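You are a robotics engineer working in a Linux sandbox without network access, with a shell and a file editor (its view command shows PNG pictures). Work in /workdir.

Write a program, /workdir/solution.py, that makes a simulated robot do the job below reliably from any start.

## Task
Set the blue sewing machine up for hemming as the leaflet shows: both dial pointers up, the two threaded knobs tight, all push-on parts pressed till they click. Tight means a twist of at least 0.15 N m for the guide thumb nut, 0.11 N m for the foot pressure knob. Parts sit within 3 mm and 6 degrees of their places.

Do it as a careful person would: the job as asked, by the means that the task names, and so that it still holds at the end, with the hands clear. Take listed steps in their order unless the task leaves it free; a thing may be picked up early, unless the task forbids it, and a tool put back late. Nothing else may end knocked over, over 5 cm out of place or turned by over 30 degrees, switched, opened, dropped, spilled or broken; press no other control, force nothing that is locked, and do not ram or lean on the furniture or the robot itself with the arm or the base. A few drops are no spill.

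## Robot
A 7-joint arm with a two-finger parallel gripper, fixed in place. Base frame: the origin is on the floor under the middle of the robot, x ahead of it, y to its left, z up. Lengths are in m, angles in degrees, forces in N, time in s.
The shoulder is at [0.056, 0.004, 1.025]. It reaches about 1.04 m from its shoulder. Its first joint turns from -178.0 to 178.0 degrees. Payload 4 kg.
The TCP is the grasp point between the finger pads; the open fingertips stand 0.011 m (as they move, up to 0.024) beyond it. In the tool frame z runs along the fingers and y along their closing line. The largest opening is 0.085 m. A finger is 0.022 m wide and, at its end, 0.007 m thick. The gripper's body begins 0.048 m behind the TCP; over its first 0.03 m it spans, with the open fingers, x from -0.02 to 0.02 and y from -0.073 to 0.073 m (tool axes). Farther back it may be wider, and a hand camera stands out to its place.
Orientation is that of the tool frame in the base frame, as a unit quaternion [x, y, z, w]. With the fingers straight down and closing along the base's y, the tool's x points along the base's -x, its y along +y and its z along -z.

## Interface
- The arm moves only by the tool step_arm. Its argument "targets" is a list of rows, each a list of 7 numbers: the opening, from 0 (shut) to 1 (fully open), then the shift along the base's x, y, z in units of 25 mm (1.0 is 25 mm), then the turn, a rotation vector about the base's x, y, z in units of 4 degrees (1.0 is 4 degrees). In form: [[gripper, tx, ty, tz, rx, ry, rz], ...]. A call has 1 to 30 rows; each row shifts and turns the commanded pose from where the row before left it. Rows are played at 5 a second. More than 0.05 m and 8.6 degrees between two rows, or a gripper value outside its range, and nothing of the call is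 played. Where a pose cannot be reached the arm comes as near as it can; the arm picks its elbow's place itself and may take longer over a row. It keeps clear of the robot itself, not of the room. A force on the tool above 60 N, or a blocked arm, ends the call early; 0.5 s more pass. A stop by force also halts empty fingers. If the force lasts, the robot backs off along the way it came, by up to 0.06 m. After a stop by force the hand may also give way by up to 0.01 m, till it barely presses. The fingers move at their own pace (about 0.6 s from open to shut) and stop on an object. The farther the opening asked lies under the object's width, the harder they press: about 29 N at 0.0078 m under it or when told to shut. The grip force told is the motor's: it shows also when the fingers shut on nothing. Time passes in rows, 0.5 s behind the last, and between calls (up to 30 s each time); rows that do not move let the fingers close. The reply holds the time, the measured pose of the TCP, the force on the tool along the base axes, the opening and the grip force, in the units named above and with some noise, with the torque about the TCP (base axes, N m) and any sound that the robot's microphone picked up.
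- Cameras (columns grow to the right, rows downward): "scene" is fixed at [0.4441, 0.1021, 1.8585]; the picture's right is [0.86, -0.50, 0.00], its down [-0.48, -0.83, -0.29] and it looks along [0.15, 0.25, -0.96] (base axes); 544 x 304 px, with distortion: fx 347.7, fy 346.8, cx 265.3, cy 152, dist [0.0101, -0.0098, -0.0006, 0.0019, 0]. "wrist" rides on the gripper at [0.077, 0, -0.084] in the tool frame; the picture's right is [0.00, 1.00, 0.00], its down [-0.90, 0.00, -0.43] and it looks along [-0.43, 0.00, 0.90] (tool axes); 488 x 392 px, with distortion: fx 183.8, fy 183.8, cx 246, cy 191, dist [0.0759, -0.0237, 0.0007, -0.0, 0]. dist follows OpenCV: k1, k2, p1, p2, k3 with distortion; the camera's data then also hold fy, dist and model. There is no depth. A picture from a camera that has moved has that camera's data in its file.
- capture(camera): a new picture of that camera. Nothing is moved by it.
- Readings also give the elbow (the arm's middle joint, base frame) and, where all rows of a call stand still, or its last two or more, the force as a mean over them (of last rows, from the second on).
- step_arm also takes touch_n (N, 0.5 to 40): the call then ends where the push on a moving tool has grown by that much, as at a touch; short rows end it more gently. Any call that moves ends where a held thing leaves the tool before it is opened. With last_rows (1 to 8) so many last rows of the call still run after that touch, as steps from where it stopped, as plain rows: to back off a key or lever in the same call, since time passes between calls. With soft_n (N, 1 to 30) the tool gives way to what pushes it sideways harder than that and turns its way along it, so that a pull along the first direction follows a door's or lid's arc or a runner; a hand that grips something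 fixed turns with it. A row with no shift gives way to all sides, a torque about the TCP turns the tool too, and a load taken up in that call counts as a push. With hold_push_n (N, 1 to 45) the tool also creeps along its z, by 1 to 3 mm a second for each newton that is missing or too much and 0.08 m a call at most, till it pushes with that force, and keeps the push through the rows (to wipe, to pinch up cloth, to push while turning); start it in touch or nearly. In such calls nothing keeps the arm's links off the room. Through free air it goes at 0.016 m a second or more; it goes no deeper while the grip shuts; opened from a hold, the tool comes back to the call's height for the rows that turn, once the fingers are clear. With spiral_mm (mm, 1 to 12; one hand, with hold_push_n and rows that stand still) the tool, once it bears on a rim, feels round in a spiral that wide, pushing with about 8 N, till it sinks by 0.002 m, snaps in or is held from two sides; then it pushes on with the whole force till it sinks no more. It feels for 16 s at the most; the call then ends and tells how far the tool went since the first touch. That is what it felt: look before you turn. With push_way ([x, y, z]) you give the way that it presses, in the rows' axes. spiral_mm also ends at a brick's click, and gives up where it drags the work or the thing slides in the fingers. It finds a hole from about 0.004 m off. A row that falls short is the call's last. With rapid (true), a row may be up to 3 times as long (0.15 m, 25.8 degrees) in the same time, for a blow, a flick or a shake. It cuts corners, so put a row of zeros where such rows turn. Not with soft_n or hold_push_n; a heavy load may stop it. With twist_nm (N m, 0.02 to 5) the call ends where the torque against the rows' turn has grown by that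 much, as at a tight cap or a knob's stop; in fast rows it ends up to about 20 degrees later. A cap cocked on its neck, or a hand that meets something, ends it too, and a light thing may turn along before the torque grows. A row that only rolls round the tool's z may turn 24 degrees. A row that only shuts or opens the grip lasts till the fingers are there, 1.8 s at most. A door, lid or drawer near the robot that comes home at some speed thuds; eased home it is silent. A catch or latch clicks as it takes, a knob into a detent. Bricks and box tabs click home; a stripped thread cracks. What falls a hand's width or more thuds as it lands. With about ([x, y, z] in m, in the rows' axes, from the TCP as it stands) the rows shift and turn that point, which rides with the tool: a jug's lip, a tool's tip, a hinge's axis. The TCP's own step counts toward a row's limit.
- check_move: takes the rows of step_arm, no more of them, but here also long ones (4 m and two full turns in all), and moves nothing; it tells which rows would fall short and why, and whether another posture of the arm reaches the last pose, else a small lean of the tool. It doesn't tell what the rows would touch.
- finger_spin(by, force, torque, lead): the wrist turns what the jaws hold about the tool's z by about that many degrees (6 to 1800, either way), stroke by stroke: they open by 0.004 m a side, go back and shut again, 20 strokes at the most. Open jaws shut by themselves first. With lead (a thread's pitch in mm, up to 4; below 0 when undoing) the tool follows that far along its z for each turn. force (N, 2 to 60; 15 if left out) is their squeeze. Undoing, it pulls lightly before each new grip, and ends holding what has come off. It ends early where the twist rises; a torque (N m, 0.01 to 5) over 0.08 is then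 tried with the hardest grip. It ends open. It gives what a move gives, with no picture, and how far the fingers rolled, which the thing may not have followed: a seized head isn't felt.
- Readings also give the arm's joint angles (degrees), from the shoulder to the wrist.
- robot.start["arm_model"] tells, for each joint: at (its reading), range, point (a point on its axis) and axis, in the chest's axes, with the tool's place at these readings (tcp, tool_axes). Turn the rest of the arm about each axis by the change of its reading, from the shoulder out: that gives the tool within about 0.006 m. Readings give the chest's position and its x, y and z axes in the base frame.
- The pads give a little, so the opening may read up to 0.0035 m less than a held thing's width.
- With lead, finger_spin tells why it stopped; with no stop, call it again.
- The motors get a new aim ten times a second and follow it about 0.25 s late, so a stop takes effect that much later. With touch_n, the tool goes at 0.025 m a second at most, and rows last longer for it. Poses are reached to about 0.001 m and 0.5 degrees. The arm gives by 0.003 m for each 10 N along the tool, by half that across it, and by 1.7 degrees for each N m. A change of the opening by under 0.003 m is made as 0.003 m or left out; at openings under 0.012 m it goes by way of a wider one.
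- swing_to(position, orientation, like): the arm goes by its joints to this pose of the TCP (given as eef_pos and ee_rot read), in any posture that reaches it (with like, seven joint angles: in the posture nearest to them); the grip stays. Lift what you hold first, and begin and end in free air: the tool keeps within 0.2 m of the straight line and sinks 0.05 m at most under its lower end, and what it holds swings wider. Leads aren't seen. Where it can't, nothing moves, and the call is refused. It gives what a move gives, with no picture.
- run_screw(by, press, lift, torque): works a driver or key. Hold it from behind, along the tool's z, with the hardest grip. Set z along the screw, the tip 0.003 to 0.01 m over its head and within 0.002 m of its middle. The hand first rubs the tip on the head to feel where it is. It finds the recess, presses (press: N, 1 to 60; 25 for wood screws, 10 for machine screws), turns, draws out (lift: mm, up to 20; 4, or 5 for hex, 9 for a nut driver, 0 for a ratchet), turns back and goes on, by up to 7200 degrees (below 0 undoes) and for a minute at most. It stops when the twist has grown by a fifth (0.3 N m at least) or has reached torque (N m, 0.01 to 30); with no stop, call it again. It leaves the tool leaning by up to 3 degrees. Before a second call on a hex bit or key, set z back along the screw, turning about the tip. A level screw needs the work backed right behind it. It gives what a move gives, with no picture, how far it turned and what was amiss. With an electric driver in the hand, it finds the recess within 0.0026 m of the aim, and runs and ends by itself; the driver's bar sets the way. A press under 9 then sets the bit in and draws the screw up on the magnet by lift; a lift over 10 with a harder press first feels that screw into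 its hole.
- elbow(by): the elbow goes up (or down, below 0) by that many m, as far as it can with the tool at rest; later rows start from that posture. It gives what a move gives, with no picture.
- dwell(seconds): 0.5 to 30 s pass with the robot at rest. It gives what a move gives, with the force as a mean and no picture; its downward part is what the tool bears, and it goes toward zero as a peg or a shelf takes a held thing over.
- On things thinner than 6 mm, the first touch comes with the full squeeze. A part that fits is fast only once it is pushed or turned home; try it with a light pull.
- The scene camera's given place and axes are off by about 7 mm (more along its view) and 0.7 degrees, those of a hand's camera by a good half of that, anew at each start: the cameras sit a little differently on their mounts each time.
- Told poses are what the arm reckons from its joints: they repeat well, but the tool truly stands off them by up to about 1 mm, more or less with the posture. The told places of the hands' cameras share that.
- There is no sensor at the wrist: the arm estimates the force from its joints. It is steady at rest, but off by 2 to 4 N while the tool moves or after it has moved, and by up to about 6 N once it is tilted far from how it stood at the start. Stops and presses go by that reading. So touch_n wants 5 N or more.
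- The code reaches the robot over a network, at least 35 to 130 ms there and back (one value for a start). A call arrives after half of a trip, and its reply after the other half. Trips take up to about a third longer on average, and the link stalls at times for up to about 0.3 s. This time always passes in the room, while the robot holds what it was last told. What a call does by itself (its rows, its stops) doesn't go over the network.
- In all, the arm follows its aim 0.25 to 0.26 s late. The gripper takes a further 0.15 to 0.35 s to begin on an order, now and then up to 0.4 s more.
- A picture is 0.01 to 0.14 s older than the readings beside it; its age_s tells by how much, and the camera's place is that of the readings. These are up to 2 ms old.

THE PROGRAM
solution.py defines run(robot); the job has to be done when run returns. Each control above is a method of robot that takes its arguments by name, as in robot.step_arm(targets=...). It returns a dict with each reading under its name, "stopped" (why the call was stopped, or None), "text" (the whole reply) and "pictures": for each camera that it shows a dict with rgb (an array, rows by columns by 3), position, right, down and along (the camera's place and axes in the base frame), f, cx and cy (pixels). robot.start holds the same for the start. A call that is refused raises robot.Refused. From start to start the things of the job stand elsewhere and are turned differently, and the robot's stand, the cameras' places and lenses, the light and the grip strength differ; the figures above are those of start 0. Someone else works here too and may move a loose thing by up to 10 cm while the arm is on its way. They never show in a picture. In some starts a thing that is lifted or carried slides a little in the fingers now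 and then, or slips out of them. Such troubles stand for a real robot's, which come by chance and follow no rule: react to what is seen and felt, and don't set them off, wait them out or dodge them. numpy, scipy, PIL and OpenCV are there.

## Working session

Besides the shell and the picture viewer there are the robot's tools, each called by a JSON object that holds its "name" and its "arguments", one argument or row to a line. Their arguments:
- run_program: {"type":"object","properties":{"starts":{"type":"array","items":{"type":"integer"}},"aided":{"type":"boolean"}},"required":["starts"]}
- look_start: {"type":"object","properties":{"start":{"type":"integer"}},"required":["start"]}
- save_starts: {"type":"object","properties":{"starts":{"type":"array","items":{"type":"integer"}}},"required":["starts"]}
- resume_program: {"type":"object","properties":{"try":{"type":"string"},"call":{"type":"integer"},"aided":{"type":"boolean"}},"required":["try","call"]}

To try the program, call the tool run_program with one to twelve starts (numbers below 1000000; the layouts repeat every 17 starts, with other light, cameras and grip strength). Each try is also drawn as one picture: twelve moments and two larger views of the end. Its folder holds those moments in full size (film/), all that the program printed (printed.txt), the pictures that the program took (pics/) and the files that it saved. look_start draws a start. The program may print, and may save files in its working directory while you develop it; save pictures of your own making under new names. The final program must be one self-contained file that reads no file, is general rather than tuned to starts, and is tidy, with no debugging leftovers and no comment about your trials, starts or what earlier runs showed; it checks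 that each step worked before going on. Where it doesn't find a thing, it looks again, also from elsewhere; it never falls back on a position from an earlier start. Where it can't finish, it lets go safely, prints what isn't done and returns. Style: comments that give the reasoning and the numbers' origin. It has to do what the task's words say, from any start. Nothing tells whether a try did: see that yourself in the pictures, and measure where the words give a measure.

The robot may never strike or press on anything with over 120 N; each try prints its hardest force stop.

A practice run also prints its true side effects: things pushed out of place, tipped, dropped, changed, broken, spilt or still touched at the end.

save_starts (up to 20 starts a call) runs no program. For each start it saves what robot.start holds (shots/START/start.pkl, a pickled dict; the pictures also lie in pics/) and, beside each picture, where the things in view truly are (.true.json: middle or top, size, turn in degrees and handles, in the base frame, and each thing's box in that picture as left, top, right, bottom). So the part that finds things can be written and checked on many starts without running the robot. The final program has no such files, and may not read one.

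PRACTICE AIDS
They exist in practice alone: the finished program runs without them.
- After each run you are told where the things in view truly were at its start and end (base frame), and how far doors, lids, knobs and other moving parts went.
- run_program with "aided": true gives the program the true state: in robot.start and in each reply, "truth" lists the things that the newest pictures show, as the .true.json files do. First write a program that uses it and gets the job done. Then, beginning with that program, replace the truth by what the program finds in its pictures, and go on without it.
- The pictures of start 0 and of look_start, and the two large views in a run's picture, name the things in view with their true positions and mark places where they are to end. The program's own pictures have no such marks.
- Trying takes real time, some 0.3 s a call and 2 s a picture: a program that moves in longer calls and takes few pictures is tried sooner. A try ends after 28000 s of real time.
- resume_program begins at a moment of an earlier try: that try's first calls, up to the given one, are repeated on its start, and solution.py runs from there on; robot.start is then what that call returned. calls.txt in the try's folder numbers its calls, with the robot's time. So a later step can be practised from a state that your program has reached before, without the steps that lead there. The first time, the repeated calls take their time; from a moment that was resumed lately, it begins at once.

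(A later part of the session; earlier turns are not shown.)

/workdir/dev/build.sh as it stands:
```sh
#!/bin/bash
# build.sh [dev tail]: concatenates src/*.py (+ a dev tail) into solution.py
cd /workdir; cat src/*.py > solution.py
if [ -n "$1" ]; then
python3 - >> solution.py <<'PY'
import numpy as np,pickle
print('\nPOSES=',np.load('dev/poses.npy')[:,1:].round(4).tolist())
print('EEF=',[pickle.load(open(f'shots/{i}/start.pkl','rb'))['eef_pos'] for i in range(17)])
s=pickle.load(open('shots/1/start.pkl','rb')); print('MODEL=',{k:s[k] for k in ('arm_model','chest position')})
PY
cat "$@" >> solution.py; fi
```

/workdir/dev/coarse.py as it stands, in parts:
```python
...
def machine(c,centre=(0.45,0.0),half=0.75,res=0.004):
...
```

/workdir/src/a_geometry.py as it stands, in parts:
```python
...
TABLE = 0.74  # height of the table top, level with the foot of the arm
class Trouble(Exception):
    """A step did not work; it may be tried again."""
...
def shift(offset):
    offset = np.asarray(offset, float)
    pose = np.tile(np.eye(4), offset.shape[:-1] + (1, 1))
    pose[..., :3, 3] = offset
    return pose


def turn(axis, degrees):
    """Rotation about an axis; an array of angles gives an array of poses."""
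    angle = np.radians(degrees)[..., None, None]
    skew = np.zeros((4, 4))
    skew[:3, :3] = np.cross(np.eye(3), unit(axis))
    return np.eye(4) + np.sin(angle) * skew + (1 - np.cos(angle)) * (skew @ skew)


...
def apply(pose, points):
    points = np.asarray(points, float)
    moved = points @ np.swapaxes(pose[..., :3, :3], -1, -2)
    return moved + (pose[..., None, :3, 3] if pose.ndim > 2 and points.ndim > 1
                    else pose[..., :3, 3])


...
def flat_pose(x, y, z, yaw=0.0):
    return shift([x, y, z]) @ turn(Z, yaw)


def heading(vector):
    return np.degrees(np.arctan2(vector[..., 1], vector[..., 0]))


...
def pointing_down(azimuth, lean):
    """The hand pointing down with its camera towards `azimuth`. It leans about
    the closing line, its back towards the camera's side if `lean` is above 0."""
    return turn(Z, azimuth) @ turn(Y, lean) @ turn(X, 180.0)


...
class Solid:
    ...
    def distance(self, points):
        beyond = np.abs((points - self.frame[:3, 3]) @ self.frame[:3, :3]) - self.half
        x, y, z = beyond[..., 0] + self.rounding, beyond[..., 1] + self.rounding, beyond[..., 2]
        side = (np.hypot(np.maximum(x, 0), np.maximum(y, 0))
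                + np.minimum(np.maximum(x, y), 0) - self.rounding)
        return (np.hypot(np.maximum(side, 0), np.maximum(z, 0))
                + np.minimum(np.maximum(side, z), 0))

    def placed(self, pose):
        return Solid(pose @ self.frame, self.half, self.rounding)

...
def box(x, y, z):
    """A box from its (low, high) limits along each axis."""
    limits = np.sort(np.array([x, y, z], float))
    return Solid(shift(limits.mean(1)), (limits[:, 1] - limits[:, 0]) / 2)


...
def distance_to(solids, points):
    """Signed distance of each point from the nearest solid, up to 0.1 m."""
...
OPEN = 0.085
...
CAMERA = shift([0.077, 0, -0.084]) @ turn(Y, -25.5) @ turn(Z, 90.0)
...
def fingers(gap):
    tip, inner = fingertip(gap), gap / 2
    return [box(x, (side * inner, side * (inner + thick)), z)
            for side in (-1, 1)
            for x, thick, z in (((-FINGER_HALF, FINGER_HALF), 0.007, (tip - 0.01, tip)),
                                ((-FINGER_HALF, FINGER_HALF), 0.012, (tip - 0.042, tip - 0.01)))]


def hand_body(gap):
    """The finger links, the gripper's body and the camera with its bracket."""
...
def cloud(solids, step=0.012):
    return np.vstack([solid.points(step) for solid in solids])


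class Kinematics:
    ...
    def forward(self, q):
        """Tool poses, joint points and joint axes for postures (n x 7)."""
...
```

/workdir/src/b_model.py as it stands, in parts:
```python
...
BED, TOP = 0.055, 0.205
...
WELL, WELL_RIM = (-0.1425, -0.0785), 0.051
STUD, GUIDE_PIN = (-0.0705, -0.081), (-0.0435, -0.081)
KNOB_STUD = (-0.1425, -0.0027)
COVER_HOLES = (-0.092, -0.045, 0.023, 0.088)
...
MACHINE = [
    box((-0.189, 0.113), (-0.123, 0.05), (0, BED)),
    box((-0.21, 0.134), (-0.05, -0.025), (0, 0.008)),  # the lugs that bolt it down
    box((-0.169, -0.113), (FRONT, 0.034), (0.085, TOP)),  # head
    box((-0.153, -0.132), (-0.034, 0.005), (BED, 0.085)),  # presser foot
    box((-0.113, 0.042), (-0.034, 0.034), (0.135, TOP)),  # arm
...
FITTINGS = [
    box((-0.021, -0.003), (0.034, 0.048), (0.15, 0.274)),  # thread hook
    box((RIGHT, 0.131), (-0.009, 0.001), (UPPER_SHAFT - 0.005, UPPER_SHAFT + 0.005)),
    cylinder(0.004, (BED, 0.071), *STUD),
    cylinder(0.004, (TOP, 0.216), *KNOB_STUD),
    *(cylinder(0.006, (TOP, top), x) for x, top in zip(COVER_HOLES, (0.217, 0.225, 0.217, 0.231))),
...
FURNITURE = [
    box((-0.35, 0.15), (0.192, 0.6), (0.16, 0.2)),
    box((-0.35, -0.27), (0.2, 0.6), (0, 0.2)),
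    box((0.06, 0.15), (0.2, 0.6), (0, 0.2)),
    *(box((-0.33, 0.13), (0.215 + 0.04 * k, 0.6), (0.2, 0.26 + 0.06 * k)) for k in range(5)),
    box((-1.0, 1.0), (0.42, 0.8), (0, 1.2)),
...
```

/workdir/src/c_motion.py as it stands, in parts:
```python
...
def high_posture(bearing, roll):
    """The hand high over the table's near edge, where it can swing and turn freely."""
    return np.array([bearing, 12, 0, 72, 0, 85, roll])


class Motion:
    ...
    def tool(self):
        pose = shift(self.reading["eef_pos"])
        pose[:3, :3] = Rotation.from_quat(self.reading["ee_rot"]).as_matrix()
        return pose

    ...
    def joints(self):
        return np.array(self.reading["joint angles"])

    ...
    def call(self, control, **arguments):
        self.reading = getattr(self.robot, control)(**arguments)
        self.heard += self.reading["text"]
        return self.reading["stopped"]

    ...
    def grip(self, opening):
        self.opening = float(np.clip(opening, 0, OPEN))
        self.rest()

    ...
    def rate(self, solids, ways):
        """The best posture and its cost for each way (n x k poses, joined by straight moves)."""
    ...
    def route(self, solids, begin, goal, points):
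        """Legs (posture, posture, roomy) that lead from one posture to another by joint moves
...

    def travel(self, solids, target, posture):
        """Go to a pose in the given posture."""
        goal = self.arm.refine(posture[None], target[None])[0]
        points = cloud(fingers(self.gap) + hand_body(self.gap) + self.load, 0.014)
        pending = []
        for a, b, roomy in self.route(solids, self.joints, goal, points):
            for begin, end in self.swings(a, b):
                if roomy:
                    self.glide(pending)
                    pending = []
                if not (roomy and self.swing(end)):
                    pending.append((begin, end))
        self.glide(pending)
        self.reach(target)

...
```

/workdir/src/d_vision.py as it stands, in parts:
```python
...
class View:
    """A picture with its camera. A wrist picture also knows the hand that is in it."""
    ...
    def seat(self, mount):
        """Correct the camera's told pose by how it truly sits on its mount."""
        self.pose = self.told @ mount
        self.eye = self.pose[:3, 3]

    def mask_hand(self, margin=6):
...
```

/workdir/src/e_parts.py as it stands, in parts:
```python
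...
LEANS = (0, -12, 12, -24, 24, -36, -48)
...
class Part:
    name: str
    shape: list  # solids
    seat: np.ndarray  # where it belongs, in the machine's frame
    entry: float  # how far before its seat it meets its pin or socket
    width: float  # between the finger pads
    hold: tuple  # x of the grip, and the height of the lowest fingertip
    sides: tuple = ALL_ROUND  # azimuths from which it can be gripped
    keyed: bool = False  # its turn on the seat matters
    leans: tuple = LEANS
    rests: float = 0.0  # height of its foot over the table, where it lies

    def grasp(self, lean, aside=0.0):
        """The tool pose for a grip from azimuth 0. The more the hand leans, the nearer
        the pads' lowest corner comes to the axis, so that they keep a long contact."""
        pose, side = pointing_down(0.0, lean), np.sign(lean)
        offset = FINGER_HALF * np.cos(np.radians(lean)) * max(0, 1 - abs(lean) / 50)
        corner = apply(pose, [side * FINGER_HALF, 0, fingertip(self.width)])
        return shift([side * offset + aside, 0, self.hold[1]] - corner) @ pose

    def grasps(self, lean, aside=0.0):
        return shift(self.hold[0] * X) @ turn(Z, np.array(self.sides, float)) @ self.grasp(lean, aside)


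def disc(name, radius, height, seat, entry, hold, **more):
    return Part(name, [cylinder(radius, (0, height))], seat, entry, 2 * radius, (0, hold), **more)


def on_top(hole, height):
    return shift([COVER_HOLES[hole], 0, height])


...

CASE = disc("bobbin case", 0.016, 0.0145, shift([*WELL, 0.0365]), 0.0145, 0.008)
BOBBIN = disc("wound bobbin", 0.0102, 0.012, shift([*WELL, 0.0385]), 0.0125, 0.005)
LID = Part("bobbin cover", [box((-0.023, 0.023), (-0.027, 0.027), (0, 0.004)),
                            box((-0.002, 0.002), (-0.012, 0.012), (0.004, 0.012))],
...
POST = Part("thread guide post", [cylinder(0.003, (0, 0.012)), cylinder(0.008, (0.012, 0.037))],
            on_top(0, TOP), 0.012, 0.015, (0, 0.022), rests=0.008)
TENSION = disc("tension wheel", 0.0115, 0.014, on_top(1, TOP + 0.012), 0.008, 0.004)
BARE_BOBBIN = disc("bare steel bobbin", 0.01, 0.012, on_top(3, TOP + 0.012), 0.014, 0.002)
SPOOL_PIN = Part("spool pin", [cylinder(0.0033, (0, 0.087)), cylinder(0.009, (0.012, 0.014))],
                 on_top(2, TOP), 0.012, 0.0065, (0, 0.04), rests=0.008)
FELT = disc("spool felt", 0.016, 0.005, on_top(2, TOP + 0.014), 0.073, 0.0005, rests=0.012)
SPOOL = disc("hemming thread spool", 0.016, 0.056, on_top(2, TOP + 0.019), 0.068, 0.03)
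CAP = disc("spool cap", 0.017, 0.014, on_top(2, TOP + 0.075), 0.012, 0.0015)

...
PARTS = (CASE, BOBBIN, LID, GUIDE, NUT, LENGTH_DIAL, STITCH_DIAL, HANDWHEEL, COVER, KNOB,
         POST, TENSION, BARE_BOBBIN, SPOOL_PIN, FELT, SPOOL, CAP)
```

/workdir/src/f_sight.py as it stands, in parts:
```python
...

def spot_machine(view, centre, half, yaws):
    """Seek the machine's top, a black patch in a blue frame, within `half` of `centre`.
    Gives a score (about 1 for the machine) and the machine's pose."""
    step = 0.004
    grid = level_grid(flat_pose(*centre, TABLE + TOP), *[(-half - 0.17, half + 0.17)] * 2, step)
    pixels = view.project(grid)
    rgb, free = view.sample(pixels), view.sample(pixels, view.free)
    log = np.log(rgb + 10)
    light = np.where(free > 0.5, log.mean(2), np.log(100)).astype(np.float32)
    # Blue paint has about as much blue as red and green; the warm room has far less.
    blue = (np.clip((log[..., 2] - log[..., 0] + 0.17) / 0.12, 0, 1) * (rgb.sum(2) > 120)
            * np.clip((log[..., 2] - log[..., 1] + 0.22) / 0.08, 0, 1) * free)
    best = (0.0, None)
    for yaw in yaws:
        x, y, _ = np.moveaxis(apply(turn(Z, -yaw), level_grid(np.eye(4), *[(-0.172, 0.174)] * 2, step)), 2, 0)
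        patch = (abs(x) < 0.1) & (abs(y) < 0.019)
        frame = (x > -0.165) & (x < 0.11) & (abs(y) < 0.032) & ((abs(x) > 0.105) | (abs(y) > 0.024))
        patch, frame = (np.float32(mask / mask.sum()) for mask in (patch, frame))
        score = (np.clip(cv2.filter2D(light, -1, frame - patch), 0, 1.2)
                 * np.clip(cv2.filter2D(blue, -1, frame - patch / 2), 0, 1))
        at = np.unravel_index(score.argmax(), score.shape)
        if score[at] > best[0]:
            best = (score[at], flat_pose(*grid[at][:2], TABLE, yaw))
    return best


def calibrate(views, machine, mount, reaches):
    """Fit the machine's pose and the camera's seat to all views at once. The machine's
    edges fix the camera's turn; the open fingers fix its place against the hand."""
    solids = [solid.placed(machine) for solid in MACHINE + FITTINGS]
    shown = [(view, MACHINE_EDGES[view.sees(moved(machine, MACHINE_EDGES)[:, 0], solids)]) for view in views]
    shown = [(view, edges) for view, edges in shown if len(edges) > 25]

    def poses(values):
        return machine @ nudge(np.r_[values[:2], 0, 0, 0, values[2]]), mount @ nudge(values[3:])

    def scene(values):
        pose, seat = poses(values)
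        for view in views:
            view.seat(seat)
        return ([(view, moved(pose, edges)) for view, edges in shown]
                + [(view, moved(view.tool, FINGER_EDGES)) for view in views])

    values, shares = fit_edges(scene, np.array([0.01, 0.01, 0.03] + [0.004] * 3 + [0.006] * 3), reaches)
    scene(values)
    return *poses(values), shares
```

```bash
cd /workdir && python3 - <<'E'
s=open('src/f_sight.py').read()
s=s.replace('''def spot_machine(view, centre, half, yaws):
    """Seek the machine's top, a black patch in a blue frame, within `half` of `centre`.
    Gives a score (about 1 for the machine) and the machine's pose."""''','''def spot_machine(view, centre, half, yaws):
    """Seek the machine's top, a black patch in a blue frame, within `half` of `centre`.
    Gives a score (0.6 to 1 for the machine, under 0.3 for anything else) and its pose."""''')
s=s.replace('''cv2.filter2D(blue, -1, frame - patch / 2), 0, 1))
''','''cv2.filter2D(blue, -1, frame - patch / 2), 0, 1)
                 * (grid @ turn(Z, yaw)[:3, 1] > 0))  # it faces its user
''')
open('src/f_sight.py','w').write(s)

s=open('src/b_model.py').read()
s=s.replace('''    box((-0.189, 0.113), (-0.123, 0.05), (0, BED)),
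''','''    box((-0.189, 0.113), (-0.123, 0.05), (0, WELL_RIM)),  # the bed, and its rim round the recess
    box((-0.189, -0.166), (-0.123, 0.05), (0, BED)),
    box((-0.119, 0.113), (-0.123, 0.05), (0, BED)),
    box((-0.166, -0.119), (-0.123, -0.1063), (0, BED)),
    box((-0.166, -0.119), (-0.0507, 0.05), (0, BED)),
''')
s=s.replace("KNOB_STUD = (-0.1425, -0.0027)","KNOB_STUD = (-0.1425, -0.0027)")
open('src/b_model.py','w').write(s)

s=open('src/e_parts.py').read()
s=s.replace('''    rests: float = 0.0  # height of its foot over the table, where it lies
''','''    rests: float = 0.0  # height of its foot over the table, where it lies
    drop: float = 0.0  # the fingers do not fit into its seat: it is let go this much early
''')
a=s.index('CASE = disc'); b=s.index('LID = Part')
s=s[:a]+'''CASE = disc("bobbin case", 0.016, 0.0145, shift([*WELL, 0.036]), 0.015, 0.008, drop=0.0115)
BOBBIN = disc("wound bobbin", 0.0102, 0.012, shift([*WELL, 0.038]), 0.013, 0.005, drop=0.009)
'''+s[b:]
s=s.replace("shift([COVER_HOLES[hole], 0, height])","shift([COVER_HOLES[hole], 0.0003, height])")
s=s.replace("on_top(0, TOP), 0.012","on_top(0, TOP + 0.002), 0.01").replace("on_top(2, TOP), 0.012, 0.0065","on_top(2, TOP + 0.002), 0.01, 0.0065")
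s=s.replace("on_top(1, TOP + 0.012), 0.008","on_top(1, TOP + 0.013), 0.007").replace("on_top(3, TOP + 0.012), 0.014","on_top(3, TOP + 0.013), 0.013")
s=s.replace("TOP + 0.014), 0.073","TOP + 0.015), 0.074").replace("TOP + 0.019), 0.068","TOP + 0.02), 0.069").replace("TOP + 0.075), 0.012","TOP + 0.076), 0.013")
open('src/e_parts.py','w').write(s)
E
cat > src/h_lookout.py <<'E'


# -------------------------------------------------------------- looking round

# Places of the camera, in the machine's frame, from which the table is seen twice over.
SURVEY = ((-0.16, -0.2), (-0.38, -0.2), (-0.4, 0.0), (-0.3, 0.13), (-0.1, 0.12),
          (0.08, 0.12), (0.27, 0.12), (0.24, -0.04), (0.26, -0.22), (0.05, -0.21))
# Looks at the machine with the hand turned tell the camera's errors from the machine's pose.
CROSS_LOOKS = (((0.05, -0.1), 180), ((-0.12, -0.12), -60), ((-0.15, -0.06), 0))


def slab(height):
    """The table, and whatever may stand on it up to this height."""
    return box((-1.5, 1.5), (-1.5, 1.5), (0, TABLE + height))


class Lookout(Motion):
    """Knows where the machine and the parts are, and keeps that up to date."""

    def __init__(self, robot):
        super().__init__(robot)
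        self.machine = None
        self.mount = np.eye(4)  # how the wrist camera truly sits
        self.places = {}  # the pose of each part that is neither lost nor in the hand

    def solids(self, but=None):
        """All that is in the way; the table comes first."""
        return ([slab(0.0)] + [solid.placed(self.machine) for solid in MACHINE + FITTINGS + FURNITURE]
                + [solid.placed(pose) for part, pose in self.places.items() if part is not but
                   for solid in part.shape])

    def snap(self):
        self.call("dwell", seconds=0.5)  # lets the arm settle and gives a fresh reading
        picture = self.robot.capture(camera="wrist")["pictures"]["wrist"]
        view = View(picture, self.reading["eef_pos"], fingers(self.gap) + hand_body(self.gap))
        view.seat(self.mount)
        view.mask_hand()
        return view

    def look_from(self, spot, lowest=0.27, azimuth=90):
        """Look down from over a spot in the machine's frame, as low and as steeply as the
        arm can. Gives a list with the view, or an empty one if there is no way."""
        solids = self.solids() + [slab(0.1)]  # no part is taller than that
        choices = np.array([(height, azimuth + twist, lean) for height in lowest + 0.04 * np.arange(6)
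                            for twist in range(-60, 61, 20) for lean in range(-45, 16, 10)])
        height, twist, lean = choices.T
        tools = self.machine @ pointing_down(twist, lean)
        eyes = apply(self.machine, np.c_[np.tile(spot, (len(tools), 1)), height])
        tools[:, :3, 3] = eyes - tools[:, :3, :3] @ CAMERA[:3, 3]
        q, cost = self.rate(solids, tools[:, None])
        cost += 15 * height + ((lean + 12) / 20) ** 2 + ((twist - azimuth) / 45) ** 2
        points = cloud(fingers(OPEN) + hand_body(OPEN), 0.016)
        cost[distance_to(solids, apply(tools, points)).min(1) < 0.03] = np.inf
        for best in np.argsort(cost)[:3]:
            if np.isfinite(cost[best]) and self.can_travel(solids, self.joints, q[best], points):
                self.travel(solids, tools[best], q[best])
                return [self.snap()]
        return []

    def sightings(self):
        """Rough poses of the machine from the scene camera, the arm stepping aside in turn."""
        bearing = heading(self.tool[:3, 3] - self.arm.shoulder)
        for aside in (None, -60, 60, 0):
            if aside is not None:
                posture = high_posture(np.clip(bearing + aside, -100, 100), self.joints[6])
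                self.travel([slab(0.28)], self.arm.forward(posture[None])[0][0], posture)
            view = View(self.robot.capture(camera="scene")["pictures"]["scene"])
            score, pose = spot_machine(view, (0.3, 0), 0.7, range(0, 360, 4))
            if score > (0.6 if aside is None else 0.4):
                yield pose

    def find_machine(self):
        """Find the machine and confirm it from close by. Gives that view."""
        self.grip(OPEN)
        for self.machine in self.sightings():
            for view in self.look_from((-0.03, -0.08), lowest=0.39):
                yaw = heading(self.machine[:3, 0])
                score, pose = spot_machine(view, self.machine[:2, 3], 0.06, yaw + np.arange(-9, 9.1, 1.5))
                if score > 0.35:
                    pose, mount, share = calibrate([view], pose, np.eye(4), (12, 8, 4, 2))
                    if share > 0.5:
                        self.machine, self.mount = pose, mount
                        return view
        raise Trouble("the sewing machine was not found")

    def survey(self):
        """Look the whole table over, and calibrate the camera with all these views."""
        views = [self.find_machine()]
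        for spot in SURVEY:
            views += self.look_from(spot)
        for spot, azimuth in CROSS_LOOKS:
            views += self.look_from(spot, azimuth=azimuth)
        self.machine, self.mount, _ = calibrate(views, self.machine, self.mount, (6, 3, 1.5, 1.5))
        for view in views:
            view.mask_hand()
        return views
E
cat > src/g_plan.py <<'E'


# ------------------------------------------------------------ choosing grips

HOVER = 0.055  # from this far over a part the wrist camera sees it beyond the fingertips
STANDOFF = 0.025  # a held part waits this far before its pin or socket


@dataclass
class Carry:
    """One way to take a part from where it is to where it goes."""
    cost: float
    grasp: np.ndarray  # the tool in the frame of the part
    target: np.ndarray  # the pose of the part at the end
    pick_posture: np.ndarray
    place_posture: np.ndarray


def grip_options(motion, solids, part, pose, distance, gap, leans):
    """For each style of grip (lean, offset along the pads) and each side of the part: the
    posture and the cost of coming in along the part's axis from `distance` away.
    Grips that leave the hand little room cost more."""
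    tips, body = cloud(fingers(gap), 0.006), cloud(hand_body(gap))
    near = [solid for solid in solids[1:] if solid.distance(pose[:3, 3]) < 0.2 + distance]
    options = {}
    for lean in leans:
        for aside in (0.0, -0.006, 0.006) if abs(lean) <= 12 and part.width > 0.01 else (0.0,):
            tools = pose @ part.grasps(lean, aside)
            ways = np.stack([shift(share * distance * pose[:3, 2]) @ tools for share in (1, 0.5, 0)], 1)
            q, cost = motion.rate(solids, ways)
            for k in np.flatnonzero(np.isfinite(cost)):
                room = min(distance_to(near + solids[:1], apply(ways[k], body)).min() - 0.003,
                           distance_to(near, apply(ways[k], tips)).min() + 0.0005)
                cost[k] += np.inf if room < 0 else 3 * max(0, 1 - room / 0.012) ** 2
            options[lean, aside] = q, cost + (lean / 56) ** 2 + 2 * bool(aside)
    return options


def carries(part, picks, places, target, keyed):
    """Join the options at both ends, the cheapest first. Unless the part's turn is
    `keyed`, it may be taken from one side and delivered from another."""
    found = []
    for style in picks.keys() & places.keys():
        (pick_q, pick_cost), (place_q, place_cost) = picks[style], places[style]
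        cost = pick_cost[:, None] + place_cost
        if keyed:
            cost[~np.eye(len(cost), dtype=bool)] = np.inf
        for a, b in zip(*np.unravel_index(np.argsort(cost, None)[:3], cost.shape)):
            if np.isfinite(cost[a, b]):
                spun = target @ turn(Z, float(part.sides[b] - part.sides[a]))
                found.append(Carry(cost[a, b], part.grasps(*style)[a], spun, pick_q[a], place_q[b]))
    return sorted(found, key=lambda carry: carry.cost)
E
python3 - <<'E'
s=open('/workdir/src/c_motion.py').read()
s=s.replace('''    def travel(self, solids''','''    def can_travel(self, solids, begin, goal, points):
        try:
            return bool(self.route(solids, begin, goal, points))
        except Trouble:
            return False

    def travel(self, solids''')
open('/workdir/src/c_motion.py','w').write(s)
s=open('/workdir/src/f_sight.py').read()
s=s.replace("    return *poses(values), shares","    return *poses(values), shares[:len(shown)].mean() if shown else 0.0")
s=s.replace("""edges fix the camera's turn; the open fingers fix its place against the hand.\"\"\"""","""edges fix the camera's turn; the open fingers fix its place against the hand.
    Gives both, and the share of the machine's outline that fits.\"\"\"""")
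open('/workdir/src/f_sight.py','w').write(s)
E
cat > dev/survey1.py <<'E'

import pickle
np.set_printoptions(suppress=True,linewidth=200,legacy="1.25")
class Tap:
    def __init__(s,robot): s.r=robot; s.last=None; s.start=robot.start; s.Refused=robot.Refused
    def __getattr__(s,k): return getattr(s.r,k)
    def capture(s,**k):
        s.last=s.r.capture(**k); return s.last
class Dev(Lookout):
    def __init__(s,robot): super().__init__(Tap(robot)); s.log=[]; s.truth={}; s.tag='s'
    def snap(s):
        v=super().snap(); r=s.robot.last
        s.log.append(dict(tag=s.tag,pic=r['pictures']['wrist'],reading={k:v for k,v in s.reading.items() if k!='pictures'},truth=r.get('truth')))
        for t in r.get('truth') or []:
            o=s.truth.get(t['name'])
            if o and np.linalg.norm(np.subtract(o['centre'],t['centre']))>0.003: print('MOVED',t['name'],o['centre'],t['centre'],s.reading['time_s'],s.tag)
            s.truth[t['name']]=t
        for p in PARTS:
            t=s.truth.get(p.name)
            if t and s.tag!='s': s.places[p]=flat_pose(*t['centre'][:2],t['foot_top_z'][0],t['yaw']+(90 if 'dial' in p.name else 0))
        return v
def run(robot):
    d=Dev(robot)
    for t in robot.start.get('truth',[]): d.truth[t['name']]=t
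    try:
        d.survey(); print('machine',d.machine[:2,3].round(4),heading(d.machine[:3,0]).round(2),(d.mount[:3,3]*1e3).round(1),len(d.log),d.reading['time_s'])
        d.tag='x'; d.snap()
        for k,p in enumerate(PARTS):
            if p not in d.places: print('missing',p.name); continue
            so=d.solids(p); op=min(OPEN,p.width+0.016); T=d.places[p]
            o=grip_options(d,so,p,T,HOVER,op,p.leans); c=carries(p,o,o,T,True)
            if not c: o=grip_options(d,so,p,T,HOVER,op,LEANS); c=carries(p,o,o,T,True)
            if not c: print('no grip',p.name); continue
            try:
                d.travel(d.solids(),shift(HOVER*Z)@T@c[0].grasp,c[0].pick_posture); d.grip(op); d.tag=p.name; d.snap()
            except Trouble as e: print(p.name,e)
    finally:
        pickle.dump(dict(log=d.log,machine=d.machine,mount=d.mount,truth=d.truth),open('log.pkl','wb')); print(d.reading['time_s'])
E
dev/build.sh dev/survey1.py; python3 -c "import solution"
```

```text
(no output)
```

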